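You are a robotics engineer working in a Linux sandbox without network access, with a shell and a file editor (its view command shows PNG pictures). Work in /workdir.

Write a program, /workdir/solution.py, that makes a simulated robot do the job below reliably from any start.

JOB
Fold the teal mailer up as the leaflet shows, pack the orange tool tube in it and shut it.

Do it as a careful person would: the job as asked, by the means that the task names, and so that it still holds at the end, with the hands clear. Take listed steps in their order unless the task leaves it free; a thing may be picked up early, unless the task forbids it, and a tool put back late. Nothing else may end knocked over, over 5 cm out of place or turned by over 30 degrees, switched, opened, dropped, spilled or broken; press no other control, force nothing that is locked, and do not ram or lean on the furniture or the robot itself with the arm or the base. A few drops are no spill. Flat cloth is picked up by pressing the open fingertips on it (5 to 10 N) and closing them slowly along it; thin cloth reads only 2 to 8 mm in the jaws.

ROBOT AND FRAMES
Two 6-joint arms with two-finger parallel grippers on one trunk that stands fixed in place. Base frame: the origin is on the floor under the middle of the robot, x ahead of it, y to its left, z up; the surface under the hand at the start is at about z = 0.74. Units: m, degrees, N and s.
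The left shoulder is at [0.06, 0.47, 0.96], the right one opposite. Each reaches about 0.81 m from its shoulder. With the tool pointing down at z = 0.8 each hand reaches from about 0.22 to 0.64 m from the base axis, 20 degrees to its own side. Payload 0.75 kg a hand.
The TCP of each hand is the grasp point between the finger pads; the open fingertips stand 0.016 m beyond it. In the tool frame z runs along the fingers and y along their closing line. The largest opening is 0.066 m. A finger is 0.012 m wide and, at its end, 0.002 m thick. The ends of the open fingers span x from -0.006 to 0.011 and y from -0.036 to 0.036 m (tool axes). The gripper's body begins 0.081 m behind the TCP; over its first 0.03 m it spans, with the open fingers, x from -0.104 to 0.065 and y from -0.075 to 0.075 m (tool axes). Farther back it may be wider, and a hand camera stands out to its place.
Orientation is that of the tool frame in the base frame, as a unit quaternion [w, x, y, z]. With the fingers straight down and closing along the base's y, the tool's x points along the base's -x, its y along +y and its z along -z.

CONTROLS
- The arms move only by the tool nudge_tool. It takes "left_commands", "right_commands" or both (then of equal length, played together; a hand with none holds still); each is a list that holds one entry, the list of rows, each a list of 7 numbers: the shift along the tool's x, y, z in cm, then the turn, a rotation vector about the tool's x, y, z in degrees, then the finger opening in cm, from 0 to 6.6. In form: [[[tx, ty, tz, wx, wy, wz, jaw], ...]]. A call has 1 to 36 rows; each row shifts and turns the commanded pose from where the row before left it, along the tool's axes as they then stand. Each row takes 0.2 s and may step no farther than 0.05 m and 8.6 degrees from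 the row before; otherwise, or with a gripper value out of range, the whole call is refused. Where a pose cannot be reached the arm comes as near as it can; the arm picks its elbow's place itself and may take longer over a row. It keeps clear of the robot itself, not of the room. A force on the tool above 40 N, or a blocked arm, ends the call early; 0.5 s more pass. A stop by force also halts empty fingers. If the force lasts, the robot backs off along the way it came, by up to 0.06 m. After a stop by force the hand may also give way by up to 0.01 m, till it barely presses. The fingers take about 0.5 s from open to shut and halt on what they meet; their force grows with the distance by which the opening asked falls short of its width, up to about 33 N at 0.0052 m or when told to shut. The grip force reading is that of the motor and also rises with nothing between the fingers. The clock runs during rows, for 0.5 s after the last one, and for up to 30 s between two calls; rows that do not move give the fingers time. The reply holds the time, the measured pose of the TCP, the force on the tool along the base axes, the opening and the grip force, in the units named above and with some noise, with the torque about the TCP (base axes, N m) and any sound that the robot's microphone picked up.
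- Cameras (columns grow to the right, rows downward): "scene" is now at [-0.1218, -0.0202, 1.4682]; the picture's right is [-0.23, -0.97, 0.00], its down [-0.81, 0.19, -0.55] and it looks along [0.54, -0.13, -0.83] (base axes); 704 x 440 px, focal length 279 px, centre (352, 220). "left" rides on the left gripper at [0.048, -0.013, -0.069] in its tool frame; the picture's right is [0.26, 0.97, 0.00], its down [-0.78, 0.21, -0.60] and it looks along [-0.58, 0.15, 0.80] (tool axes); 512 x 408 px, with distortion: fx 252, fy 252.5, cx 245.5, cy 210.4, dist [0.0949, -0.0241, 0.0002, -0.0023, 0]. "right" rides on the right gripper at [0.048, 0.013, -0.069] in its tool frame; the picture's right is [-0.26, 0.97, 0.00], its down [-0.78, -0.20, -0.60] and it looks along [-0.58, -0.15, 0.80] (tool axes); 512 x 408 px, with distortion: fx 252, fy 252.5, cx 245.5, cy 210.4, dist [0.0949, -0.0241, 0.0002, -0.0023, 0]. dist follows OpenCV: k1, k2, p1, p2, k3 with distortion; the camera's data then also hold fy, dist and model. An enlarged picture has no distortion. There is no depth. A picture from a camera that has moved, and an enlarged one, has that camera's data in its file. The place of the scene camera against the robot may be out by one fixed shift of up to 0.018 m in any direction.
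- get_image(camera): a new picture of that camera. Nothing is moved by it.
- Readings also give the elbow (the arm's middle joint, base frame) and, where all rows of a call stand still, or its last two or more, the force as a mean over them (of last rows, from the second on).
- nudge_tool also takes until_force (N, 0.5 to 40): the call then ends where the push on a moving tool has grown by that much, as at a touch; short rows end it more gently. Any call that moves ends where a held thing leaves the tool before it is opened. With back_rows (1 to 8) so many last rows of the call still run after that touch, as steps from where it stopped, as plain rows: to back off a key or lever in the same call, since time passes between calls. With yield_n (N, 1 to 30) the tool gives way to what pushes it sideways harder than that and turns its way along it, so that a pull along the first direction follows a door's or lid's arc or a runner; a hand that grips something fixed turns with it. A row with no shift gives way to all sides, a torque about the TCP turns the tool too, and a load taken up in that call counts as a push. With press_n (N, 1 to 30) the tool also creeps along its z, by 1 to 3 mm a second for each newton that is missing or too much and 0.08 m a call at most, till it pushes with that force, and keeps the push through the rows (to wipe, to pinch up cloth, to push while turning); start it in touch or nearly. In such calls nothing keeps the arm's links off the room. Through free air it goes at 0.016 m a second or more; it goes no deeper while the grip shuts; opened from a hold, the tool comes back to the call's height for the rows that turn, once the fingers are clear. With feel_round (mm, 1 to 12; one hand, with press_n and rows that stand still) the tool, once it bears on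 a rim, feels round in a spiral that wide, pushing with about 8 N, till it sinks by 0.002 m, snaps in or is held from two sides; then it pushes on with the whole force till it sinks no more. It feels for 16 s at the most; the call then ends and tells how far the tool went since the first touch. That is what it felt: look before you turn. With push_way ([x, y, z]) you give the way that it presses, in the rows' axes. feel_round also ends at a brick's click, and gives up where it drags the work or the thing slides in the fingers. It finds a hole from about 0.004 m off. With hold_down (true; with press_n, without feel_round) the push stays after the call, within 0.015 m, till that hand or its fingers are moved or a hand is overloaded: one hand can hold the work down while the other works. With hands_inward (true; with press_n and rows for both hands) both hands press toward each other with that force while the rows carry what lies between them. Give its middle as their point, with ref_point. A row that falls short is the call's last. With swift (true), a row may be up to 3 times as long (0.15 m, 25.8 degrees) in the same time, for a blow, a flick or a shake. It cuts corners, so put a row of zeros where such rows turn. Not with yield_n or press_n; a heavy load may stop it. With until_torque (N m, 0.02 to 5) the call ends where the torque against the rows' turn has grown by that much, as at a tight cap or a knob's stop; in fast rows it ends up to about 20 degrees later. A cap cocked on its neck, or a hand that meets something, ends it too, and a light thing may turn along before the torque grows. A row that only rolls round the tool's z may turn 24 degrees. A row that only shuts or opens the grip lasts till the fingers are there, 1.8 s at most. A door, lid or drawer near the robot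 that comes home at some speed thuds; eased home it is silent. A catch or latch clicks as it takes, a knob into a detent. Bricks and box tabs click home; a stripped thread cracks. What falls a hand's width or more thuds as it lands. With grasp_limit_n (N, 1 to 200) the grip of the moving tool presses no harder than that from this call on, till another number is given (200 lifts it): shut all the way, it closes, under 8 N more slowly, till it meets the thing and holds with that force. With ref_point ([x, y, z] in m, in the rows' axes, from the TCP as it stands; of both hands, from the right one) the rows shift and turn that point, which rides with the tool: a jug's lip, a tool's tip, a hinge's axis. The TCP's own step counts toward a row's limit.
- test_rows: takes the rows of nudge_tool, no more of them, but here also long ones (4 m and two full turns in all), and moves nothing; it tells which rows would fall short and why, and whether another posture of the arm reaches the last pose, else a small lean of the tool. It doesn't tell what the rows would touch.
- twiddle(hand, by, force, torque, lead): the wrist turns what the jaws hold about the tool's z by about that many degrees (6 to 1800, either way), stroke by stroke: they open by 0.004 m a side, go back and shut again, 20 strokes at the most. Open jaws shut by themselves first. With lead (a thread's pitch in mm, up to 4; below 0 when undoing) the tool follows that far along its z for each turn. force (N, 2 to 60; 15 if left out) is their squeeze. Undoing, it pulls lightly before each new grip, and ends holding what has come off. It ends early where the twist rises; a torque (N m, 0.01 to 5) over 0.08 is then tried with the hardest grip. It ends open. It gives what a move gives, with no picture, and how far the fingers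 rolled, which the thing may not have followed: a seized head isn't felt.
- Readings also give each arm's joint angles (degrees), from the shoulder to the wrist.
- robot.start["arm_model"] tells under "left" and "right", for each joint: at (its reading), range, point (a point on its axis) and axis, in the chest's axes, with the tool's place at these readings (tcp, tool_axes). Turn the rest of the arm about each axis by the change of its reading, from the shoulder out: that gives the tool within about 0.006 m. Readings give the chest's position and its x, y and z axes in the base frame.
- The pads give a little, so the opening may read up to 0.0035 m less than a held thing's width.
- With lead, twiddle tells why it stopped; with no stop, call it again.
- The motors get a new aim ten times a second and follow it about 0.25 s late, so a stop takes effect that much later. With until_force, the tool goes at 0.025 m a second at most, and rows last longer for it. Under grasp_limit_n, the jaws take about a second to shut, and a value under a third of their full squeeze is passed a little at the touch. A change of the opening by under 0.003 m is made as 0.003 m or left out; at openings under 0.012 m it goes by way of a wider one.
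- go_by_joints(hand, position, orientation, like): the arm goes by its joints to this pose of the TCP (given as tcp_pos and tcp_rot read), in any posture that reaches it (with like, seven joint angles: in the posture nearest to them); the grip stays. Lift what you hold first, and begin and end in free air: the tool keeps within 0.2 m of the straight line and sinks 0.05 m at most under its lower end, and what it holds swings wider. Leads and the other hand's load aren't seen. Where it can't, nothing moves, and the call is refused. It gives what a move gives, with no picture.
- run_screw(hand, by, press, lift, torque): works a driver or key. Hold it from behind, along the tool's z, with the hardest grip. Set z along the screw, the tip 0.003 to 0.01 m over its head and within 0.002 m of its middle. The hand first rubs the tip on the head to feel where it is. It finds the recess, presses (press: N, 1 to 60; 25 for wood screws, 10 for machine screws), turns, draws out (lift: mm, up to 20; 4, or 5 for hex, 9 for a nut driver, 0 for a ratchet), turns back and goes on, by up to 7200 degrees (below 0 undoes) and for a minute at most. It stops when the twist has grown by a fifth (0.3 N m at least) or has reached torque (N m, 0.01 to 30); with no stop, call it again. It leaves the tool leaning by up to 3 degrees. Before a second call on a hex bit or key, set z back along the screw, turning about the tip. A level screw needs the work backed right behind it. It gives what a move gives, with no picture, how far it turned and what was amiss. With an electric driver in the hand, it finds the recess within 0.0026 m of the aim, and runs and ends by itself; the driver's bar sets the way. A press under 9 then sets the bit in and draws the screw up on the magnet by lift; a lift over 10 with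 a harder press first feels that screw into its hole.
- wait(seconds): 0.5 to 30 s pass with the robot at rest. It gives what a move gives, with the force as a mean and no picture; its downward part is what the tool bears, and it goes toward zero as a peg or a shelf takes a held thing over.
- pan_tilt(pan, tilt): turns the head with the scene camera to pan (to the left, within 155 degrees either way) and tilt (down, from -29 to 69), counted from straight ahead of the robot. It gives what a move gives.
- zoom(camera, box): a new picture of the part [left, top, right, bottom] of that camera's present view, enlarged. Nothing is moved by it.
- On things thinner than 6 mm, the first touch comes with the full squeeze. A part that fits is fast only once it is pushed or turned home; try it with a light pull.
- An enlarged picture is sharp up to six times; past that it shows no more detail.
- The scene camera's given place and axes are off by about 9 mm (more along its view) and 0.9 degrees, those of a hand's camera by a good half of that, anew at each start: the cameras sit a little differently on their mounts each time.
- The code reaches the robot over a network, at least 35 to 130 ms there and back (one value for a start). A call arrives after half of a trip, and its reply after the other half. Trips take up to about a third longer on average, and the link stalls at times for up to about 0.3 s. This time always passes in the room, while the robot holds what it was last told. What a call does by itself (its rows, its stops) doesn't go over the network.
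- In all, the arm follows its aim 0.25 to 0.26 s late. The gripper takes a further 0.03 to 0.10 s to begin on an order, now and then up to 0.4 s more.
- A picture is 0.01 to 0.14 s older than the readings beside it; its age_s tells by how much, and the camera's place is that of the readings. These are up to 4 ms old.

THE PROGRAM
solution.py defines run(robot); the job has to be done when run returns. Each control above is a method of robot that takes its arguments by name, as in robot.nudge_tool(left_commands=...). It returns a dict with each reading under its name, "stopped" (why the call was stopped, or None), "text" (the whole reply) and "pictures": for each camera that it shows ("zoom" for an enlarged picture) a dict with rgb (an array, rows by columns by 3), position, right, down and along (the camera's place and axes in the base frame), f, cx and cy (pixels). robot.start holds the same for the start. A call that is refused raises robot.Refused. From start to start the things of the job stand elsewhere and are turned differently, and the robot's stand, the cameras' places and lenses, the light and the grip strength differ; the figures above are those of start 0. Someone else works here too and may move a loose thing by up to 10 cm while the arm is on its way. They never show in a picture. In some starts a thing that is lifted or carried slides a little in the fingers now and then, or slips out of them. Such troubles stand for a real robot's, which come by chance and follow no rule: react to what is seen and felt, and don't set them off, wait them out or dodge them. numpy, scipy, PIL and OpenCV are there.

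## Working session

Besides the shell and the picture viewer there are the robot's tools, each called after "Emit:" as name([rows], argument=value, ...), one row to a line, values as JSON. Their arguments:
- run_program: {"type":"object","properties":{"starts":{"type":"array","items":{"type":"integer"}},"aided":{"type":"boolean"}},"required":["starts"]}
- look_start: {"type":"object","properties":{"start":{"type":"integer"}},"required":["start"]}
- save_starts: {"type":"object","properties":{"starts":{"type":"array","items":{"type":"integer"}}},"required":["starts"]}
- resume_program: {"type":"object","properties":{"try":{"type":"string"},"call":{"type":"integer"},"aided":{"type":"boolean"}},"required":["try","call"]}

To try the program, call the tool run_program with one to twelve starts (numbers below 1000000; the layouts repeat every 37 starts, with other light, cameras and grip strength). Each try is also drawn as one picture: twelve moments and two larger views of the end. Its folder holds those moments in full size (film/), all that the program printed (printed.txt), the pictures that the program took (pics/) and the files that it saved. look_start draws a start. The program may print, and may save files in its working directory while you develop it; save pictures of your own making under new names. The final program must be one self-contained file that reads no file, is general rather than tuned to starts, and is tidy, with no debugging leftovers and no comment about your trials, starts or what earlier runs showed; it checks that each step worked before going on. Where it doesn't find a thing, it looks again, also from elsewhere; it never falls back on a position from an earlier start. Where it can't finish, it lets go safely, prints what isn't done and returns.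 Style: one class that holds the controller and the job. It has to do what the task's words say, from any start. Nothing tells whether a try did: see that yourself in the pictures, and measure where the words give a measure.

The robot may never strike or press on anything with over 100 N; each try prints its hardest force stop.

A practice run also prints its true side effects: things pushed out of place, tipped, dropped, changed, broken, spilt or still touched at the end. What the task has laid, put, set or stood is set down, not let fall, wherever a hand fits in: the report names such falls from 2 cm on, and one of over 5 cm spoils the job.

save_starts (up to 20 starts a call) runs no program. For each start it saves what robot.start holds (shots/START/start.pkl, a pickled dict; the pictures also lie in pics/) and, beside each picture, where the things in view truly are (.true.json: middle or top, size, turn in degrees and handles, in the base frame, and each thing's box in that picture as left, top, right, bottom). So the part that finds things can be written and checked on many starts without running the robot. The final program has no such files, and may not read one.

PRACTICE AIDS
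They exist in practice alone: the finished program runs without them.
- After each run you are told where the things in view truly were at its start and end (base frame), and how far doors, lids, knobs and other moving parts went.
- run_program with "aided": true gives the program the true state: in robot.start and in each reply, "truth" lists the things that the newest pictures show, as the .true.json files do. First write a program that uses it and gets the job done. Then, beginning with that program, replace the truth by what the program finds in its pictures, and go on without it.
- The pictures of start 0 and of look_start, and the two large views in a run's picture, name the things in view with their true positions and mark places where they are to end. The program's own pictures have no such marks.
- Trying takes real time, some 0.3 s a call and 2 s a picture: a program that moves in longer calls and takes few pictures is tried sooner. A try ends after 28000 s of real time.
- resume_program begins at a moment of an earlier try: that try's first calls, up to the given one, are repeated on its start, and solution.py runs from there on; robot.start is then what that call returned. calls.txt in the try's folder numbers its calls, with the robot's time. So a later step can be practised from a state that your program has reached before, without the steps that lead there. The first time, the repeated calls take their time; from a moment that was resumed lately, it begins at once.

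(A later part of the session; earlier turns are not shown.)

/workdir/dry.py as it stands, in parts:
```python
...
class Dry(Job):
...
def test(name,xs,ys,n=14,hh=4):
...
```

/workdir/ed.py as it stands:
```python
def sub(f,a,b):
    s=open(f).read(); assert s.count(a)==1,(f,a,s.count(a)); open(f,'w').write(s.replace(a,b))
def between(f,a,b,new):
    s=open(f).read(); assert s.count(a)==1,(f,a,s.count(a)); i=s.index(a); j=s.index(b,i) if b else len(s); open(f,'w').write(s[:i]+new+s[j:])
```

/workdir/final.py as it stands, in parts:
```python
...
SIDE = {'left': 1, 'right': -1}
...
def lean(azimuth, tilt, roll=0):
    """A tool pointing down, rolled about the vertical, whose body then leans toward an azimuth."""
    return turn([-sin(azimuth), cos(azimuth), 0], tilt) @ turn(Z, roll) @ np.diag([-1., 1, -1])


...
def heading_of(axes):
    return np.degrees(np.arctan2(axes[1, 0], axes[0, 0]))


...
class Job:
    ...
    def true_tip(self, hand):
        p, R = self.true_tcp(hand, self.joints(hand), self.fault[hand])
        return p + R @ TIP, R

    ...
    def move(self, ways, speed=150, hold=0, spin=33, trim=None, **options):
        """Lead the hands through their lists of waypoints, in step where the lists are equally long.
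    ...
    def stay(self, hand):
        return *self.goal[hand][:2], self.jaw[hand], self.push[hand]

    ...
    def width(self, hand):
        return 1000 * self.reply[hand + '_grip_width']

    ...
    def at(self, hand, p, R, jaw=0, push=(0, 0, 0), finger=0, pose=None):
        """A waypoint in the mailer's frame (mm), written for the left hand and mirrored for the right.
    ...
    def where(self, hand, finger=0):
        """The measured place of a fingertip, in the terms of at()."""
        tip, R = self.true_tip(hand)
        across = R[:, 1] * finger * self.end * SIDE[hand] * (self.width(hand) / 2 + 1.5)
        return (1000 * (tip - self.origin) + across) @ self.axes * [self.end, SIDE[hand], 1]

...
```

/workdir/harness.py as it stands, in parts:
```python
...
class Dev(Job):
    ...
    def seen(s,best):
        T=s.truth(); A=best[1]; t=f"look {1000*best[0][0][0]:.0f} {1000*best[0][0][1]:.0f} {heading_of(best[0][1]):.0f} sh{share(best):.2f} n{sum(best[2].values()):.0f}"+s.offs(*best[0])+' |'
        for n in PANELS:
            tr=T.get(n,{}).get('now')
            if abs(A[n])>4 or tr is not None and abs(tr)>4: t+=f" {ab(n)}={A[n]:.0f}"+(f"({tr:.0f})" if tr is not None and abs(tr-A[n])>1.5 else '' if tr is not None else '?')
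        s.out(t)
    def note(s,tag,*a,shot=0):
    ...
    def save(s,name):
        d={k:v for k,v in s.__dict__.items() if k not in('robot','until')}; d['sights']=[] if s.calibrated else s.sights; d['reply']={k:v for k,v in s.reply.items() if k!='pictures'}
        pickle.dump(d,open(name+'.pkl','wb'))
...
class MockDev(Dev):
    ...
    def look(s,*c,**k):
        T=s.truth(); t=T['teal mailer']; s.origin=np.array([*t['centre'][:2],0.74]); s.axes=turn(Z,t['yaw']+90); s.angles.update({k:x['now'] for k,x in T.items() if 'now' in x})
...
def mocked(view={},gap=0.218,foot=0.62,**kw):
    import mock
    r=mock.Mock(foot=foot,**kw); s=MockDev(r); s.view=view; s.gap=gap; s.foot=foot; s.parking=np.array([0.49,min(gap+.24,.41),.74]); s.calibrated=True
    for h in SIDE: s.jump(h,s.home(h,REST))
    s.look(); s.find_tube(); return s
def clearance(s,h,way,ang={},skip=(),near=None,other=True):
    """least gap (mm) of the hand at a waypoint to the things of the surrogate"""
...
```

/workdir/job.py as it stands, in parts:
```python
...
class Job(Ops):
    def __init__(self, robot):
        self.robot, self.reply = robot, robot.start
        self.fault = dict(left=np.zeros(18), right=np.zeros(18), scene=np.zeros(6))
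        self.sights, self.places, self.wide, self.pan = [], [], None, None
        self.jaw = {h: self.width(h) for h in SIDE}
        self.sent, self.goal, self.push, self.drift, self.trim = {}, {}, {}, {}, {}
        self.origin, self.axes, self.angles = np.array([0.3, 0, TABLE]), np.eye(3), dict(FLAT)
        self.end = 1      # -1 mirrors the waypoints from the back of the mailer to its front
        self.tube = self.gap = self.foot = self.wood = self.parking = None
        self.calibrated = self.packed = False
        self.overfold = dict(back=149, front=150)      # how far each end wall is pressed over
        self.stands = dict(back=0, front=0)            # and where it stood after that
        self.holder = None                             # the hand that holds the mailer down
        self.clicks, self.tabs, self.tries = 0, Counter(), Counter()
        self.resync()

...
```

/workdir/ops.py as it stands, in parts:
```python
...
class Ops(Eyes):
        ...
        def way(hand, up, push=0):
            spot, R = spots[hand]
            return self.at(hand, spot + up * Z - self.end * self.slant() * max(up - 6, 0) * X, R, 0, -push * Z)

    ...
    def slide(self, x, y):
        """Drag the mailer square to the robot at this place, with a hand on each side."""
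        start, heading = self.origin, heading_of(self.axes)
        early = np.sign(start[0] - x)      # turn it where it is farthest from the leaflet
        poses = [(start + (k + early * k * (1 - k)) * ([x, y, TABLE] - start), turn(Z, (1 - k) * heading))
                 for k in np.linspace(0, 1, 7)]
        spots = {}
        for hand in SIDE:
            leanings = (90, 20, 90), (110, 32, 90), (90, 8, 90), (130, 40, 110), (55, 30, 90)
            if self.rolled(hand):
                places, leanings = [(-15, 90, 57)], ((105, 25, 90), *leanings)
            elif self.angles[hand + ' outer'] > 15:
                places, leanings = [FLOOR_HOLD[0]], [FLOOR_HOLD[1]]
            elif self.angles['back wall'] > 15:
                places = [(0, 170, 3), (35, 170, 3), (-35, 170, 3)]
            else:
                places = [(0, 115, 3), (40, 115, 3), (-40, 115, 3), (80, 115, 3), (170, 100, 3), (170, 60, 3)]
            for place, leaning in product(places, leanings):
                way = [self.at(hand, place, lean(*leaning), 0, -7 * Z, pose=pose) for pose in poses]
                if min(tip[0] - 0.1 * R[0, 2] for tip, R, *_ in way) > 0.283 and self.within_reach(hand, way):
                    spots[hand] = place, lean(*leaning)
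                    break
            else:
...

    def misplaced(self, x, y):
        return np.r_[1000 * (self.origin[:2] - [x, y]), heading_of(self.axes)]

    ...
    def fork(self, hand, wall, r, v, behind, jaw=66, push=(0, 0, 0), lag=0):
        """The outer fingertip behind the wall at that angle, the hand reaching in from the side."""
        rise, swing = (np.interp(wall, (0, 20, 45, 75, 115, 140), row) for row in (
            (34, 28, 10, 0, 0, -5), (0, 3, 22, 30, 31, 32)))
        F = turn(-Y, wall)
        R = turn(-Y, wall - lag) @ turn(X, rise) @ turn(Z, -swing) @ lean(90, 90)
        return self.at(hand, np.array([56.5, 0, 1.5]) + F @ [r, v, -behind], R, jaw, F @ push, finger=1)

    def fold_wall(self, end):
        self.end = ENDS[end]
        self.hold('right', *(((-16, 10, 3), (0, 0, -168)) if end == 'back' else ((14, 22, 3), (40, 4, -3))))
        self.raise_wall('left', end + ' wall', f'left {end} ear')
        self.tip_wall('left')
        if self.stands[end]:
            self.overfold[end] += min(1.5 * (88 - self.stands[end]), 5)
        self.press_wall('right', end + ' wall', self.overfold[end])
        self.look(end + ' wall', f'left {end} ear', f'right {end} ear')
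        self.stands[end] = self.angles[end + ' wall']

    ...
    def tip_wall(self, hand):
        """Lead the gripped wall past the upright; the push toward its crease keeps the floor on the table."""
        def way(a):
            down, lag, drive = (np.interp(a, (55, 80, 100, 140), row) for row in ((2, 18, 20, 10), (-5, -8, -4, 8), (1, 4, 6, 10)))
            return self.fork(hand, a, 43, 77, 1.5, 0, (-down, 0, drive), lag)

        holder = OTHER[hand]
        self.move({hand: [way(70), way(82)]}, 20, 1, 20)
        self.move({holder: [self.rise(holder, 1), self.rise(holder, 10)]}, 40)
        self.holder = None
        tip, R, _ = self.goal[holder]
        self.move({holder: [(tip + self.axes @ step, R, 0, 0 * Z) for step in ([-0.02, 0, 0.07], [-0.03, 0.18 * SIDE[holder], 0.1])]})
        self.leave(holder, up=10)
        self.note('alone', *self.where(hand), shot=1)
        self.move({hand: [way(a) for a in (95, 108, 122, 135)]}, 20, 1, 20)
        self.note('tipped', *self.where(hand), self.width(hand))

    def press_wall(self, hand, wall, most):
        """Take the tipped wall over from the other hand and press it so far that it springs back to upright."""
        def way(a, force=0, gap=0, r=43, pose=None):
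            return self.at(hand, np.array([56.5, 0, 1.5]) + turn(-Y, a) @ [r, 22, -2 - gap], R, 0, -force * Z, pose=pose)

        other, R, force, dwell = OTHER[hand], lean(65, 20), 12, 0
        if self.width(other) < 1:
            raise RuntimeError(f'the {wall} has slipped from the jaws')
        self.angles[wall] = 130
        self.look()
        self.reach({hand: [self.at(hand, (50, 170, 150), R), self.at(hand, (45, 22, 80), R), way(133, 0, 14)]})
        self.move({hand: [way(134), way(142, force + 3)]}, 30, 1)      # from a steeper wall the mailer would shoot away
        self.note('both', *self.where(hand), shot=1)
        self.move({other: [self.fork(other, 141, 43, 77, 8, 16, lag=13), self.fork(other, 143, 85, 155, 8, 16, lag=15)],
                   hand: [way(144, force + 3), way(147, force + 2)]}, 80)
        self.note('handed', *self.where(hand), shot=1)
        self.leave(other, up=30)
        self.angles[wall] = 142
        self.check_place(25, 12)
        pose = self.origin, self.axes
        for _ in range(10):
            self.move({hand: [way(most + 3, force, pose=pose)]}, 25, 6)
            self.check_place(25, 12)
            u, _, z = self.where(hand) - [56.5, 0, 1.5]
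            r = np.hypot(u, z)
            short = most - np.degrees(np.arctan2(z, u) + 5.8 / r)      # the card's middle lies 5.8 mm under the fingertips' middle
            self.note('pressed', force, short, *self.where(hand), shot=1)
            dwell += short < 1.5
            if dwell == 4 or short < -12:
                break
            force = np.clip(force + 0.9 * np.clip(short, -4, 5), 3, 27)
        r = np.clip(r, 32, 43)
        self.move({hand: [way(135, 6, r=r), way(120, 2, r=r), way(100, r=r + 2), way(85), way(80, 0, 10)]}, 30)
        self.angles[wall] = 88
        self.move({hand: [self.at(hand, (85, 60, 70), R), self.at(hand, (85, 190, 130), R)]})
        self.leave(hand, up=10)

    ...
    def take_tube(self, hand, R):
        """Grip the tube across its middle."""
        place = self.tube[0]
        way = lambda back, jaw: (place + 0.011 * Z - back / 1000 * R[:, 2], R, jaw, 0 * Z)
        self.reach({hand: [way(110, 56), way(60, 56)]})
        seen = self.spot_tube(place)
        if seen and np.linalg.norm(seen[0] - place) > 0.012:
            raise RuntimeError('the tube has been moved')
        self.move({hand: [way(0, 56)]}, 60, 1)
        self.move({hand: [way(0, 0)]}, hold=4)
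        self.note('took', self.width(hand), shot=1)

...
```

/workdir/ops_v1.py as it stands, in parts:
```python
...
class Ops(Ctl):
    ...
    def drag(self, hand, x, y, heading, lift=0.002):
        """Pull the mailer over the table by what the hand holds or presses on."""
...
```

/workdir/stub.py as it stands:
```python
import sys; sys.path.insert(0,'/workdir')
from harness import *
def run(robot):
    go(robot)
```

```bash
cd /workdir; ls runs/069_start49/pics | grep png | tr '\n' ' '; echo; cat pv.py; sed -n 1,200p runs/069_start46/calls.txt | cut -c1-60 | sed -n 100,150p
```

```text
000_left.png 000_right.png 000_scene.png 004_scene.png 005_zoom.png 010_left.png 011_right.png 014_left.png 015_right.png 017_left.png 018_right.png 021_zoom.png 022_zoom.png 023_zoom.png 027_zoom.png 031_zoom.png 032_zoom.png 036_zoom.png 040_zoom.png 041_zoom.png 045_zoom.png 049_zoom.png 050_zoom.png 054_zoom.png 058_zoom.png 059_zoom.png 063_zoom.png 067_zoom.png 068_zoom.png 
"""pv.py COLS SCALE run:call,call,... -> m.png (pictures by call number; last picture at or before that call)"""
import sys,glob,os
from PIL import Image,ImageDraw
def files(run):
    d=glob.glob(f'/workdir/runs/{run}*')[0]; C=[l.split() for l in open(d+'/calls.txt')]
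    N=[int(c[0]) for c in C if c[3] in('zoom','get_image')]
    F=sorted(f for f in glob.glob(d+'/pics/*.png') if not os.path.basename(f).startswith('000'))
    if len(F)>len(N):
        Z=[f for f in F if 'zoom' in f]; NZ=[int(c[0]) for c in C if c[3]=='zoom']; return dict(zip(NZ[-len(Z):],Z))
    return dict(zip(N[-len(F):],F))
def path(run,n): F=files(run); return F[max(k for k in F if k<=n)]
if __name__=='__main__':
    cols,sc=int(sys.argv[1]),float(sys.argv[2]); L=[]
    for a in sys.argv[3:]:
        run,ns=a.split(':')
        for n in ns.split(','):
            i=Image.open(path(run,int(n))).convert('RGB'); i=i.resize((int(704*sc),int(440*sc)),Image.LANCZOS); d=ImageDraw.Draw(i); d.rectangle([0,0,110,11],fill=(0,0,0)); d.text((2,0),f'{run} {n}',fill=(255,255,0)); L.append(i)
    w,h=L[0].size; W=Image.new('RGB',(w*cols,h*-(-len(L)//cols)))
    for k,i in enumerate(L): W.paste(i,(k%cols*w,k//cols*h))
    W.save('/workdir/m.png')
100 161.1 s nudge_tool
101 162.2 s nudge_tool
102 164.8 s nudge_tool
103 164.8 s zoom
104 168.4 s go_by_joints
105 171.6 s nudge_tool
106 174.3 s nudge_tool
107 177.5 s nudge_tool
108 179.0 s nudge_tool
109 181.0 s nudge_tool
110 182.3 s nudge_tool
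111 184.1 s nudge_tool
112 185.9 s nudge_tool
113 187.1 s nudge_tool
114 188.0 s nudge_tool
115 189.4 s nudge_tool
116 191.5 s nudge_tool
117 193.1 s nudge_tool
118 195.6 s nudge_tool
119 198.2 s nudge_tool
120 201.3 s nudge_tool
121 201.4 s zoom
122 204.1 s go_by_joints
123 207.6 s nudge_tool
124 209.6 s nudge_tool
125 211.9 s nudge_tool
126 215.9 s nudge_tool
127 215.9 s zoom
128 218.4 s nudge_tool
129 218.4 s zoom
130 220.4 s nudge_tool
131 220.5 s zoom
132 222.5 s nudge_tool
133 222.6 s zoom
134 224.6 s nudge_tool
135 224.6 s zoom
136 226.7 s nudge_tool
137 226.7 s zoom
138 228.7 s nudge_tool
139 228.8 s zoom
140 230.8 s nudge_tool
141 230.8 s zoom
142 232.9 s nudge_tool
143 232.9 s zoom
144 234.9 s nudge_tool
145 235.0 s zoom
146 237.0 s nudge_tool
147 237.1 s zoom
148 240.5 s nudge_tool
149 242.4 s nudge_tool
150 244.4 s nudge_tool
```

```bash
cd /workdir && python3 - <<'E'
from PIL import Image
L=[Image.open(f'runs/069_start49/pics/{n}_zoom.png').convert('RGB').resize((563,352)) for n in('023','027','032','036')]
W=Image.new('RGB',(1126,704))
for k,i in enumerate(L): W.paste(i,(k%2*563,k//2*352))
W.save('m2.png')
E
python3 pv.py 4 0.45 069_start46:121,127,129,131,135,139,143,147,152,156,160,183; sed -n 150,165p runs/069_start46/calls.txt | cut -c1-40 | tr '\n' ';'
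```

```text
150 244.4 s nudge_tool;151 244.4 s zoom;152 245.4 s zoom;153 246.3 s zoom;154 247.0 s zoom;155 247.1 s zoom;156 247.7 s zoom;157 247.8 s zoom;158 248.5 s zoom;159 248.6 s zoom;160 249.2 s zoom;161 249.3 s zoom;162 250.0 s zoom;163 250.2 s zoom;164 250.8 s zoom;165 250.9 s zoom;
```

View /workdir/m2.png

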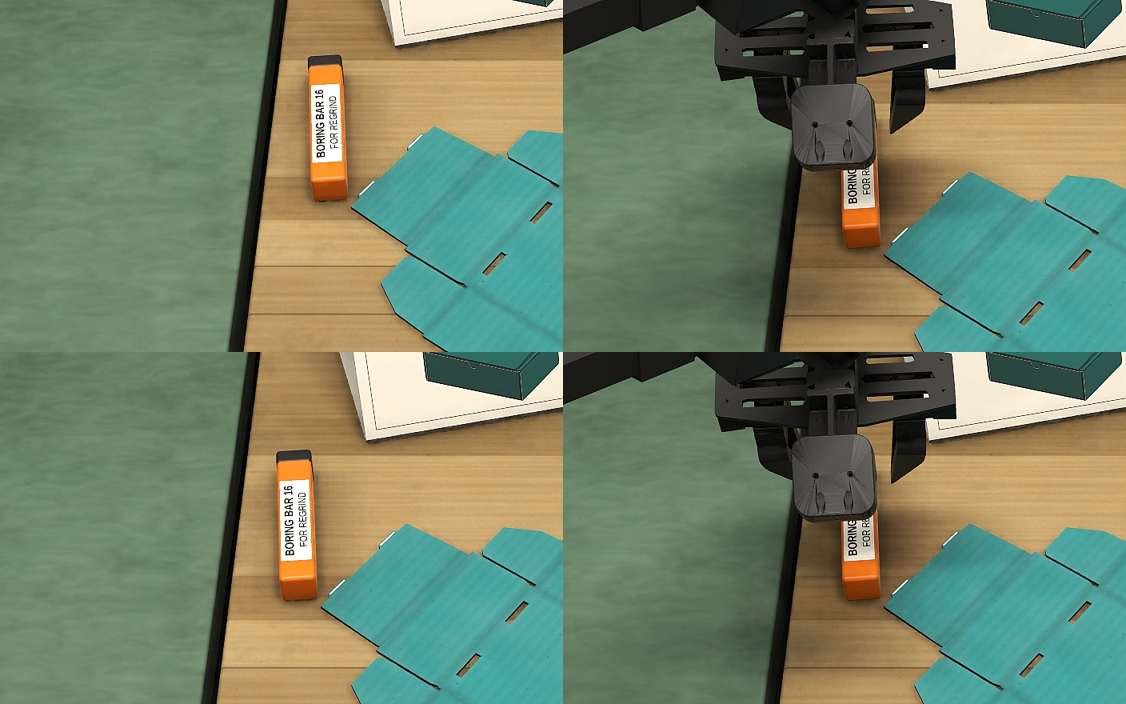

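View /workdir/m.png

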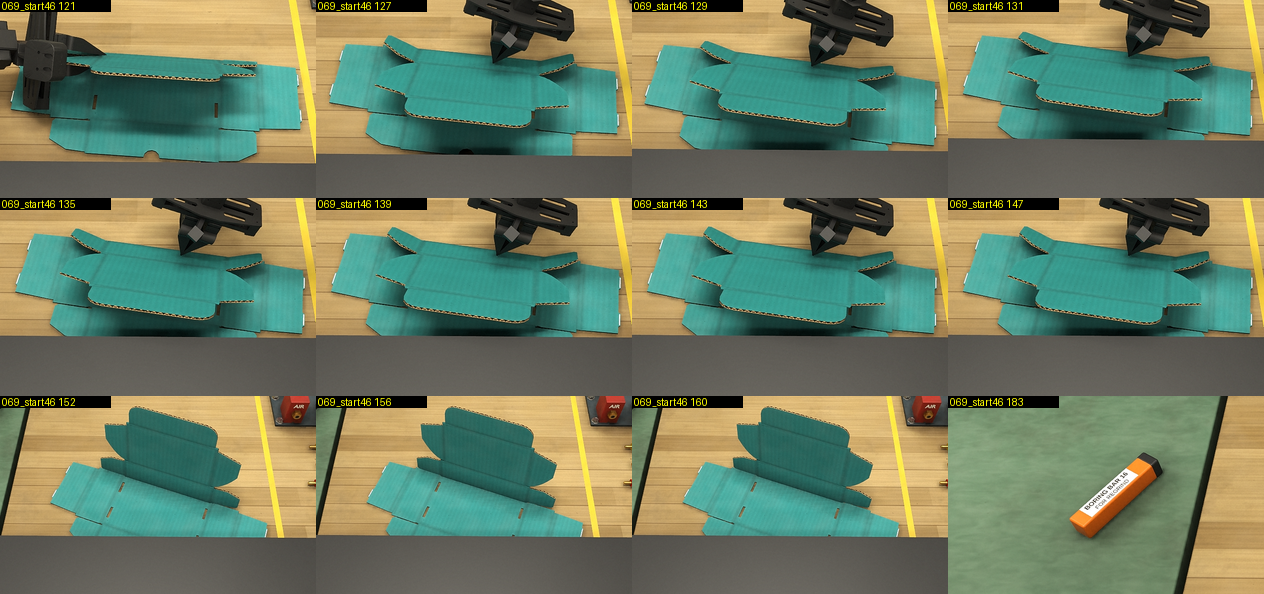

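```bash
cd /workdir && cp stub.py solution.py && cat > t69.py <<'E'
from harness import *
s=mocked(x=0.385,y=0,yaw=0) if 0 else None
E
sed -n 1,30p clr.py; grep -n "def __init__" -A12 mock.py | head -40
```

```text
"""clearance of the hands to the standing lid over whole ops"""
from dry import *
import mujoco
S=mocked(x=0.385,y=0.01); r=S.robot; m=r.m; d=mujoco.MjData(m); d.qpos[:]=r.d.qpos
class D2(Dry):
    def move(s,ways,speed=150,hold=0,spin=33,**k):
        f=[x.function for x in inspect.stack(0)[1:7] if x.function not in('move','follow','carry')]; f='<'.join(f[:3])
        for h,st in s.plan(ways,50,spin).items():
            s.P+=[(f,h,a[2],a[3]) for a in st]; s.goal[h]=st[-1][:3]; s.jaw[h]=st[-1][4]; s.push[h]=st[-1][5]
def seta(ang):
    for n,i in zip(r.N,r.qa):
        d.qpos[i]=0
        for k in(n.split(' ',1)[-1],n):
            if k in ang: d.qpos[i]=np.radians(ang[k])
def dist(A,B,top=0.04):
    b=(1000*top,'')
    for g in A:
        for o in B:
            if np.linalg.norm(d.geom_xpos[g]-d.geom_xpos[o])>m.geom_rbound[g]+m.geom_rbound[o]+top: continue
            e=1000*mujoco.mj_geomDistance(m,d,g,o,top,None)
            if e!=0 and e<b[0]: b=(e,r.names[g].split()[1]+'|'+r.names[o])
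    return b
LID=[o for o in r.O if 'lid' in r.names[o] or 'tuck' in r.names[o]]
def run_(name,ang,mine={},thr=8):
    k=D2(0.385,0.01,0,{k:np.zeros(18) for k in SIDE}); k.P=[]; k.angles.update({'back wall':88,'front wall':88,**mine})
    if name=='slide': k.slide(0.385,0.01)
    else: ops_(k,name)
    seta(ang); res={}
    for f,h,q,j in k.P:
        d.qpos[r.ai[h]:r.ai[h]+8]=[*q,j/2000,j/2000]; mujoco.mj_kinematics(m,d); e=dist(r.G[h],LID)
58:    def __init__(s,x=0.275,y=0,yaw=0,tube=(0.47,0.3,0),ang={},mu=0.5,k=2.2,built=False,foot=0.62):
59-        s.m=m=mujoco.MjModel.from_xml_string(build(x,y,yaw,tube,mu,foot)); s.d=d=mujoco.MjData(m)
60-        s.N=[n for n in PAN if n!='floor']; s.ji=[m.joint(n).id for n in s.N]; s.qa=m.jnt_qposadr[s.ji]
61-        ln=[np.ptp(np.array(PAN[n][3])[:,0 if PAN[n][2][0] else 1])/1000 for n in s.N]; m.jnt_stiffness[s.ji]=k*np.array(ln); m.dof_frictionloss[m.jnt_dofadr[s.ji]]=k*np.array(ln)*0.09
62-        for n,a in ang.items():
63-            for nn,i in zip(s.N,s.qa):
64-                if nn==n or nn.split(' ',1)[-1]==n: d.qpos[i]=m.qpos_spring[i]=np.radians(a)
65-        for n,i,j in zip(s.N,s.qa,s.ji):
66-            if built and ('wall' in n or 'ear' in n): m.jnt_stiffness[j]*=60; m.dof_damping[m.jnt_dofadr[j]]=0.5; d.qpos[i]=m.qpos_spring[i]=np.pi/2
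67-        s.built=built; s.cmd={}; s.qc={}; s.jaw={}; s.ai={h:m.jnt_qposadr[m.joint(h+'0').id] for h in SH}; s.hits={}; s.near={}; s.frames=[]; s.fmax=0
68-        for h,sg in(('left',1),('right',-1)):
69-            s.cmd[h]=(np.array([0.3,0.35*sg,1.0]),R0); s.qc[h]=ik(h,*s.cmd[h]); s.jaw[h]=0.066; d.qpos[s.ai[h]:s.ai[h]+8]=[*s.qc[h],.033,.033]
70-        s.names=[m.geom(i).name for i in range(m.ngeom)]
```

```bash
cd /workdir && grep -n "friction" mock.py | cut -c1-260; cat dry.py | head -50
```

```text
30:        t+=f'<geom name="{n}" type="mesh" mesh="{n}" density="150" friction="{mu}" rgba="0.2 0.7 0.7 1"/>'
38:        fl=[0.27,3.6,1.8,0.09,0.39,0.026]; J=lambda i,ax:f'<joint name="{h}{i}" axis="{ax}" armature="{[.2,.4,.3,.02,.05,.005][i]}" frictionloss="{fl[i]}" damping="{KP[i]*0.12}"/>'
45:            B+=f'<body gravcomp="1"><joint name="{h} f{s}" type="slide" axis="0 {s} 0" range="0 .034" damping="60" armature=".3"/><geom name="{h} finger{s}" class="arm" type="mesh" mesh="f{s}" contype="{2 if h=="left" else 4}" friction="1.0"/></body>'
50:    <default><geom solref=".004 1" solimp=".98 .999 .001"/><default class="arm"><geom density="300" contype="2" conaffinity="1" rgba=".3 .3 .3 1" friction="1.0"/></default></default>
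51:    <asset>{"".join(A)}</asset><worldbody><geom name="table" type="plane" size="2 2 .1" pos="0 0 .74" friction="{mu}" rgba=".8 .65 .4 1"/>
54:    <body name="tube" pos="{tube[0]} {tube[1]} .7535" euler="0 0 {tube[2]}"><freejoint name="tube"/><geom name="tube" type="box" size=".0655 .0135 .0135" mass=".1" friction="{mu}" rgba="1 .5 0 1"/></body>
61:        ln=[np.ptp(np.array(PAN[n][3])[:,0 if PAN[n][2][0] else 1])/1000 for n in s.N]; m.jnt_stiffness[s.ji]=k*np.array(ln); m.dof_frictionloss[m.jnt_dofadr[s.ji]]=k*np.array(ln)*0.09
"""kinematic dry run: joint margins of each op over poses and faults"""
from harness import *
import ctl,inspect,collections
ctl.Q_LOW[:]=-9; ctl.Q_HIGH[:]=9
class Null:
    Refused=KeyError
    def wait(s,**k): pass
class Dry(Job):
    def __init__(s,x,y,h,fault):
        s.fault=fault; s.origin=np.array([x,y,TABLE]); s.axes=turn(Z,h); s.end=1; s.angles=dict(FLAT); s.robot=Null(); s.jaw={k:0 for k in SIDE}; s.push={k:0*Z for k in SIDE}; s.goal={}; s.rec=[]; s.w=2.5; s.clicks=0; s.tabs=Counter(); s.stands=dict(back=0,front=0); s.overfold=dict(back=148,front=153)
        for k in SIDE: s.jump(k,s.home(k,REST))
    def log(s,h,q):
        f=[x.function for x in inspect.stack(0)[2:7] if x.function not in('move','reach','follow','leave','approach','let_go','carry','hold_down','jump')][0]; s.rec.append((f,h,np.degrees(q)))
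    def jump(s,h,way,near=UPRIGHT): s.goal[h]=(*way[:2],s.solve(h,*way[:2],near)); s.log(h,[s.goal[h][2]])
    def move(s,ways,speed=150,hold=0,spin=33,**k):
        for h,st in s.plan(ways,max(speed,150),spin).items(): s.log(h,[s.goal[h][2]]+[a[2] for a in st]); s.goal[h]=st[-1][:3]; s.jaw[h]=st[-1][4]; s.push[h]=st[-1][5]
    def joints(s,h): return s.goal[h][2]
    def width(s,h): return s.w if s.jaw[h]<1 else s.jaw[h]
    def note(s,*a,**k): pass
    def look(s,*c):
        for n in c:
            if 'ear' in n: s.angles[n]=15
            elif 'wall' in n: s.angles[n]=145
            elif n!='lid': s.angles[n+' inner']=12
    def spot_tube(s,near,*a,**k): return (near,s.axes)
def ops_(s,name):
    if name=='pack': s.w=25; s.tube=np.array([.49,np.random.choice([.35,.41]),.74]),turn(Z,np.random.uniform(0,360)); return s.pack_tube()
    a=name.split()
    if a[0]=='centre': s.w=25; s.tube=s.origin+[-.01,.015,0],s.axes; return s.centre_tube()
    if a[0]=='relid': s.angles.update(lid=int(a[1]),tuck=70); return s.shut_lid()
    if a[0]=='reside': s.angles[a[1]+' outer']=int(a[2]); return s.fold_side(a[1])
    if a[0]=='nudge': s.angles[a[1]+' wall']=int(a[2]); return s.nudge_wall(a[1],int(a[3]))
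    if a[0]=='fold_ear': s.angles[f'{a[1]} {a[2]} ear']=-25
    getattr(s,a[0])(*a[1:])
def test(name,xs,ys,n=14,hh=4):
    rng=np.random.default_rng(1); W=collections.defaultdict(list); bad=[]
    for i in range(n):
        x,y,h=xs[i%2],ys[i//2%2],hh*(1 if i//4%2 else -1); s=Dry(x,y,h,{k:rng.normal(size=18)*ARM_DOUBT*0.8 for k in SIDE})
        try: ops_(s,name)
        except RuntimeError as e: bad.append((x,y,h,s.rec[-1][0],str(e)[4:9]))
        for f,hand,q in s.rec: W[f,hand].append([q[:,2].min(),abs(q[:,3]).max(),abs(q[:,5]).max(),q[:,4].min(),q[:,4].max(),abs(np.diff(q,axis=0)).max() if len(q)>1 else 0,q[:,1].max(),x,y,h,abs(q[:,4]).min()])
    t=''
    for k,v in W.items():
        v=np.array(v); c=[('q3',0,v[:,0].argmin(),v[:,0].min()<30),('q4',1,v[:,1].argmax(),v[:,1].max()>168),('q6',2,v[:,2].argmax(),v[:,2].max()>168),('q5',3,v[:,3].argmin(),v[:,3].min()<-100),('q5',4,v[:,4].argmax(),v[:,4].max()>120),('step',5,v[:,5].argmax(),v[:,5].max()>30),('q2',6,v[:,6].argmax(),v[:,6].max()>66),('|q5|',10,v[:,10].argmin(),v[:,10].min()<14)]
        e=' '.join(f'{n_}={v[i,j]:.0f}@{v[i,7]:.2f},{v[i,8]:.2f},{v[i,9]:.0f}' for n_,j,i,b in c if b)
        if e: t+=f'\n    {k[0]} {k[1]}: {e}'
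    print(name,f'BAD {len(bad)} {bad[:3]}' if bad else 'ok',t)
if __name__=='__main__':
    A=sys.argv[1:]
    for name,xs,ys in [('fold_wall back',(.27,.37),(-.02,.02)),('fold_wall front',(.41,.43),(-.02,.02))]+[(n,(.375,.395),(-.006,.048)) for n in ('nudge back 91 70','nudge front 91 70','nudge back 80 100','nudge front 80 100','fold_ear left back','fold_ear left front','fold_ear right back','fold_ear right front','fold_side left','fold_side right','fold_wing left','fold_wing right','pack','shut_lid','centre','relid 40','relid 58','relid 70','reside left 50','reside right 50','reside left 90','reside right 90')]:
```

```bash
cd /workdir && cp ops.py ops_v8.py && python3 - <<'E'
from ed import *
sub('ops.py',"""        self.move({hand: [way(134), way(142, force + 3)]}, 30, 1)      # from a steeper wall the mailer would shoot away
        self.note('both', *self.where(hand), shot=1)
        self.move({other: [self.fork(other, 141, 43, 77, 8, 16, lag=13), self.fork(other, 143, 85, 155, 8, 16, lag=15)],
                   hand: [way(144, force + 3), way(147, force + 2)]}, 80)
""","""        # Under a steeper wall the mailer would shoot away, so the grip stays till the wall is nearly down.
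        self.move({hand: [way(134), way(147, force + 3)],
                   other: [self.stay(other), self.fork(other, 144, 43, 77, 1.5, 0, (-8, 0, 10), 15)]}, 30, 2)
        self.note('both', *self.where(hand), shot=1)
        self.move({hand: [way(147, force + 3), way(149, force + 2)],
                   other: [self.fork(other, 145, r, v, 8, 16, lag=16) for r, v in ((43, 77), (85, 155))]}, 80)
""")
sub('ops.py',"""        self.note('tipped', *self.where(hand), self.width(hand))
""","""        self.note('tipped', *self.where(hand), self.width(hand))
        if self.end > 0:      # the lid is off the table now, so there is room to come away from the robot's deck
            self.origin = np.array([0.4, *self.origin[1:]])
            self.move({hand: [way(135)]}, 50, 2)
            self.note('dragged', *self.where(hand), self.width(hand))
""")
sub('ops.py',"""            dwell += short < 1.5
            if dwell == 4 or short < -12:
                break
""","""            dwell += int(short < 1.5) + int(short < -3)
            if dwell >= 4:
                break
""")
sub('ops.py',"""        if seen and np.linalg.norm(seen[0] - place) > 0.012:
            raise RuntimeError('the tube has been moved')
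""","""        if seen and np.linalg.norm(seen[0] - place) > 0.012 and np.linalg.norm(self.doubted - place) > 0.006:
            self.doubted = place      # if it is found here again, the hand has only hidden a part of it
            raise RuntimeError('the tube may have been moved')
""")
sub('job.py',"""        self.holder = None                             # the hand""","""        self.doubted = np.zeros(3)                     # where the tube last seemed to have left its place
        self.holder = None                             # the hand""")
E
cat > t69.py <<'E'
from harness import *
import sys
mu,muf,x=map(float,sys.argv[1:4])
s=mocked(x=x,y=0,yaw=0,mu=mu,k=2.4,tube=(0.47,0.4,0),foot=x+0.29); r=s.robot; m=r.m
s.only=('tipped','dragged','both','handed','pressed','alone')
tw=s.tip_wall
def tip(h):
    tw(h)
    for g in r.G['right']: m.geom_friction[g,0]=muf
s.tip_wall=tip
try: s.fold_wall(sys.argv[4])
except RuntimeError as e: print('ERR',e)
s.look(); print('END',s.origin.round(3),round(heading_of(s.axes)),s.stands)
E
export OMP_NUM_THREADS=1; (python3 t69.py 0.33 0.42 0.30 back > a.txt 2>&1 &  python3 t69.py 0.5 0.6 0.345 back > b.txt 2>&1 & python3 t69.py 0.33 0.42 0.42 front > c.txt 2>&1 & wait); cut -c1-230 a.txt b.txt c.txt
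```

```text
alone 52.0 75.2 44.8 | bw=87 lbe=10 | M[-10   4   0] -3 t0 lerr[-10  -2   1] T[ 5 -1 16] [L f1|table 19] [L back ear|L f1 8] [back|L f1 27] [L f1|L wing 7] [L f1|lid 14] [back|L f-1 32] [L back ear|L f-1 2] [L f-1|lid 3] NEAR [L r
tipped 24.3 76.2 33.1 2.7 | bw=129 | M[-10   4   0] -3 t0 T[-1  0 20] [back|L f1 33] [back|L f-1 30] [L f1|lid 13] [L f1|L wing 5] [L back ear|L f-1 1] [L back ear|L outer 19] NEAR [L rail|L wing 6]
dragged 18.5 70.4 32.8 2.7 | bw=126 | M[-28   3   0] -10 t0 lerr[-7 -7  1] T[-6 -1 21] [back|L f1 33] [back|L f-1 26] [L back ear|L outer 3] [L f1|lid 11] [L back ear|L f1 5] [L f1|L wing 1] NEAR [L rail|L wing 1] [L d405|L wing 6
both 32.1 31.3 14.6 | bw=130 | M[-16   8   0] -6 t0 lerr[4 1 2] rerr[ 11  -9 -12] T[ 4  3 28] [back|L f1 37] [back|L f-1 24] [L f1|lid 6] [L f1|L wing 1] [L back ear|L outer 2] [L back ear|L f1 2] [back|R f1 18] NEAR [L rail|L win
handed 20.3 35.8 1.2 | bw=89 fw=6 lbe=10 lw=12 l=11 | M[-67  79  12] 2 t9 rerr[  0 -14 -24] T[0 0 1] [back|L f1 35] [back|L f-1 23] [back|R f1 11] [L back ear|L outer 2] [R f1|table 10] [lid|R cam 1] [L f1|L wing 2] [R cam|R wing 
ERR the mailer has been moved
END [0.441 0.27  0.74 ] 159 {'back': 0, 'front': 0}
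alone 54.4 75.3 44.6 | bw=89 lbe=5 | M[-3  1  0] 0 t0 lerr[-8 -2  1] T[ 6 -2 14] [L f1|table 18] [L back ear|L f1 9] [back|L f1 31] [L f1|L wing 7] [L f1|lid 14] [back|L f-1 32] [L back ear|L f-1 2] [L f-1|lid 2] NEAR [L rail|tabl
tipped 27.2 75.8 32.6 2.6 | bw=130 | M[-3  1  0] 0 t0 T[ 0 -3 15] [back|L f1 34] [back|L f-1 28] [L back ear|L f-1 2] [L back ear|L outer 14] [L f-1|lid 5] [L f-1|L wing 3]
dragged 15.0 68.5 32.8 2.6 | bw=125 | M[-31   1   0] -10 t0 lerr[-11  -9   1] T[-7 -1 23] [back|L f1 34] [back|L f-1 30] [L f-1|lid 3] [L f-1|L wing 2] [L back ear|L outer 5] [L back ear|L f-1 3] [L f1|lid 5] NEAR [L rail|L wing 3
both 33.1 21.5 28.2 | bw=133 | M[-5  4  0] -1 t0 lerr[7 1 0] rerr[12  0  2] T[ 7  0 31] [back|L f1 36] [back|L f-1 27] [L f1|lid 6] [L back ear|L outer 3] [L back ear|L f1 4] [back|R f1 18] [L f-1|lid 7] [L f-1|L wing 3] [L back e
handed 31.4 22.7 24.4 | bw=137 rbe=-3 | M[-7  4  0] -1 t0 rerr[11 -1 -1] T[ 7  2 18] [back|L f1 18] [back|L f-1 5] [back|R f1 17] [back|R f-1 1] [L f-1|lid 4] [L back ear|L f-1 2] [L back ear|L outer 8] [R back ear|R outer 2] [flo
ERR the mailer has been moved
END [0.271 0.042 0.74 ] -31 {'back': 0, 'front': 0}
alone 50.1 79.6 41.1 | fw=84 lfe=9 | M[14  6  0] 3 t0 lerr[12  3 -3] T[-1 -3 15] [L f-1|table 20] [L f-1|L front ear 8] [front|L f-1 30] [front|L f1 33] [L f1|L front ear 2] NEAR [L rail|R rail 18] [L f1|R rail 17] [L rail|table 6
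tipped 24.3 81.7 29.9 2.3 | fw=129 | M[12  7  0] 2 t0 lerr[ 2  5 -2] T[-2  5 20] [front|L f1 31] [front|L f-1 34] [L f1|L front ear 1] [L front ear|L outer 16] [L f-1|L front ear 6]
both 33.3 15.9 24.7 | fw=135 | M[6 1 0] 2 t0 lerr[-9 -2 -3] rerr[-12   6  -2] T[-10  -2  44] [front|L f1 25] [front|L f-1 41] [L front ear|L outer 2] [front|R f-1 19] [L f1|L front ear 8] [R front ear|R outer 1] [leaflet|tuck flap
handed 33.6 14.7 21.2 | fw=139 rfe=-4 | M[6 1 0] 2 t0 rerr[-13   7  -4] T[-5 -4 20] [leaflet|tuck flap 7] [floor|L front ear 13] [floor|R front ear 13] [front|L f1 16] [front|L f-1 36] [front|R f1 6] [front|R f-1 21] [L front ear|
pressed 12.0 6.3 42.5 12.6 18.9 | fw=140 rfe=-5 t=-5 | M[0 0 0] 0 t0 rerr[-22  12  -4] T[-5 -5 21] [leaflet|tuck flap 12] [floor|L front ear 18] [floor|R front ear 17] [front|R f1 4] [front|R f-1 21] [L front ear|L outer 13] [R fr
pressed 16.5 5.2 43.1 11.8 17.9 | fw=141 rfe=-6 | M[0 0 0] 0 t0 rerr[-23  13  -5] T[-6 -4 26] [leaflet|tuck flap 9] [floor|L front ear 24] [floor|R front ear 23] [front|R f1 6] [front|R f-1 23] [L front ear|L outer 13] [R front ea
pressed 21.0 4.6 44.3 11.4 16.8 | fw=141 rfe=-7 | M[0 0 0] 0 t0 rerr[-23  14  -6] T[-6 -4 30] [leaflet|tuck flap 7] [floor|L front ear 27] [floor|R front ear 26] [front|R f1 7] [front|R f-1 24] [L front ear|L outer 13] [R front ea
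pressed 25.1 4.3 46.0 11.0 15.6 | fw=141 rfe=-6 | M[0 0 0] 0 t0 rerr[-25  14  -7] T[-9 -3 31] [leaflet|tuck flap 6] [floor|L front ear 27] [floor|R front ear 26] [front|R f1 8] [front|R f-1 26] [L front ear|L outer 13] [R front ea
pressed 27.0 5.1 48.1 10.7 14.4 | fw=140 l=3 rfe=-5 | M[0 0 0] 0 t0 rerr[-26  15  -8] T[-7 -3 35] [leaflet|tuck flap 6] [floor|L front ear 22] [floor|R front ear 22] [front|R f1 8] [front|R f-1 26] [L front ear|L outer 13] [R fron
pressed 27.0 7.3 50.4 10.4 13.2 | fw=138 l=3 rfe=-4 | M[0 0 0] 0 t0 rerr[-28  15 -10] T[-7 -3 35] [leaflet|tuck flap 6] [floor|L front ear 15] [floor|R front ear 15] [front|R f1 8] [front|R f-1 26] [L front ear|L outer 12] [R fron
pressed 27.0 11.6 53.1 10.0 11.9 | fw=134 l=3 | M[0 0 0] 0 t0 rerr[-30  15 -11] T[-7 -3 34] [leaflet|tuck flap 6] [floor|L front ear 8] [floor|R front ear 8] [front|R f1 8] [front|R f-1 26] [L front ear|L outer 6] [R front ear|R o
pressed 27.0 109.9 63.5 11.8 0.7 | fw=102 lfe=13 l=4 | M[0 0 0] 0 t0 rerr[-40  14 -22] T[0 1 4] [leaflet|tuck flap 9] [front|R f1 9] [front|R f-1 26] [L front ear|L outer 1] [R f-1|table 27]
pressed 27.0 111.3 63.8 12.8 0.7 | fw=102 lfe=16 l=4 | M[0 0 1] 0 t1 rerr[-40  13 -22] T[0 0 1] [leaflet|tuck flap 7] [R f-1|table 28] [front|R f1 5] [front|R f-1 2] [L front ear|L outer 2]
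pressed 27.0 112.1 63.9 13.4 0.7 | fw=102 lfe=17 l=4 | M[0 0 2] 0 t1 rerr[-39  13 -22] T[ 0 -1  2] [leaflet|tuck flap 6] [R f-1|table 27] [front|R f1 5] [front|R f-1 2] [L front ear|L outer 2]
END [0.444 0.006 0.74 ] 5 {'back': 0, 'front': np.float64(78.45572675719605)}
```

```bash
cd /workdir && python3 - <<'E'
from ed import *
sub('ops.py',"""        if self.end > 0:      # the lid is off the table now, so there is room to come away from the robot's deck
            self.origin = np.array([0.4, *self.origin[1:]])
            self.move({hand: [way(135)]}, 50, 2)
            self.note('dragged', *self.where(hand), self.width(hand))
""","")
sub('ops.py',"""        self.tip_wall('left')
""","""        if end == 'back':      # the lid is off the table now, so there is room to come away from the robot's deck
            self.drag(0.39 - self.origin[0])
        self.tip_wall('left')
""")
sub('ops.py',"""    def misplaced(self, x, y):
""","""    def drag(self, dx):
        \"\"\"Shift the mailer ahead with the holds that both hands have on it.\"\"\"
        before = self.true_tip(self.holder)[0]
        self.move({h: [(self.goal[h][0] + dx * X, *self.stay(h)[1:])] for h in SIDE}, 50, 2, trim=0)
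        self.origin = self.origin + (self.true_tip(self.holder)[0] - before) * [1, 1, 0]
        self.note('dragged', *self.where('left'), self.width('left'), shot=1)

    def misplaced(self, x, y):
""")
E
cat > t70.py <<'E'
from dry import *
import itertools
# which back-wall-up poses have holds
for x in (0.24,0.255,0.27,0.285,0.3,0.45,0.48,0.5):
    row=''
    for h in (-35,-25,-15,-5,5,15,25):
        s=Dry(x,0.01,h,{k:np.zeros(18) for k in SIDE}); s.angles['back wall']=85; s.holder=None
        try: s.slide(0.42,0); row+='  ok  '
        except RuntimeError as e: row+=' '+str(e)[4:9]
    print(x,row)
test('fold_wall back',(.27,.355),(-.02,.02))
E
sed -i 's/s.w=2.5; s.clicks=0/s.w=2.5; s.doubted=0*Z; s.clicks=0/' dry.py; OMP_NUM_THREADS=1 python3 t70.py
```

```text
0.24  right right right  ok    ok   left  left 
0.255  right right right  ok    ok   left  left 
0.27  right right right  ok    ok   left  left 
0.285  right right  ok    ok    ok    ok   left 
0.3  right right  ok    ok    ok    ok   left 
0.45   ok    ok    ok    ok    ok    ok    ok  
0.48   ok    ok    ok    ok    ok    ok    ok  
0.5   ok    ok    ok    ok    ok    ok    ok  
fold_wall back BAD 1 [(0.27, 0.02, 4, 'press_wall', 'right')] 
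    press_wall right: q3=20@0.35,0.02,4 q2=72@0.35,0.02,4
```

```bash
cd /workdir && python3 - <<'E'
from ed import *
sub('ops.py',"self.drag(0.39 - self.origin[0])","self.drag(0.375 - self.origin[0])")
sub('ops.py',"""            leanings = (90, 20, 90), (110, 32, 90), (90, 8, 90), (130, 40, 110), (55, 30, 90)
""","""            leanings = (90, 20, 90), (110, 32, 90), (90, 8, 90), (130, 40, 110), (55, 30, 90), (50, 44, 90), (35, 40, 70)
""")
sub('ops.py',"""[(0, 170, 3), (35, 170, 3), (-35, 170, 3)]""","""[(0, 170, 3), (35, 170, 3), (-35, 170, 3), (46, 162, 3)]""")
E
cat >> t70.py <<'E'
S=mocked(x=0.27,y=0.01,yaw=-20,ang={'back wall':85})
for ear in (-25,0,16):
  for p in ((35,170,3),(46,162,3)):
    print(ear,p,[clearance(S,'right',S.at('right',np.array(p)+[0,0,dz],lean(*l)),{'back wall':80,'back ear':ear},skip=('R inner','R top','R outer','table'),other=False)[:2] for l in ((55,30,90),(50,44,90),(35,40,70)) for dz in (2,)])
E
OMP_NUM_THREADS=1 python3 t70.py
```

```text
0.24  right right  ok    ok    ok    ok   left 
0.255  right right  ok    ok    ok    ok   left 
0.27  right right  ok    ok    ok    ok   left 
0.285  right  ok    ok    ok    ok    ok    ok  
0.3  right  ok    ok    ok    ok    ok    ok  
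0.45   ok    ok    ok    ok    ok    ok    ok  
0.48   ok    ok    ok    ok    ok    ok    ok  
0.5   ok    ok    ok    ok    ok    ok    ok  
fold_wall back ok 
-25 (35, 170, 3) [(-6, 'rail|deck'), (-8, 'rail|deck'), (2, 'finger1|right inner wall')]
-25 (46, 162, 3) [(-3, 'rail|deck'), (1, 'finger1|right inner wall'), (2, 'finger1|right inner wall')]
0 (35, 170, 3) [(-6, 'rail|deck'), (-8, 'rail|deck'), (2, 'finger1|right inner wall')]
0 (46, 162, 3) [(-3, 'rail|deck'), (1, 'finger1|right inner wall'), (2, 'finger1|right inner wall')]
16 (35, 170, 3) [(-6, 'rail|deck'), (-8, 'rail|deck'), (2, 'finger1|right inner wall')]
16 (46, 162, 3) [(-3, 'rail|deck'), (1, 'finger1|right inner wall'), (2, 'finger1|right inner wall')]
```

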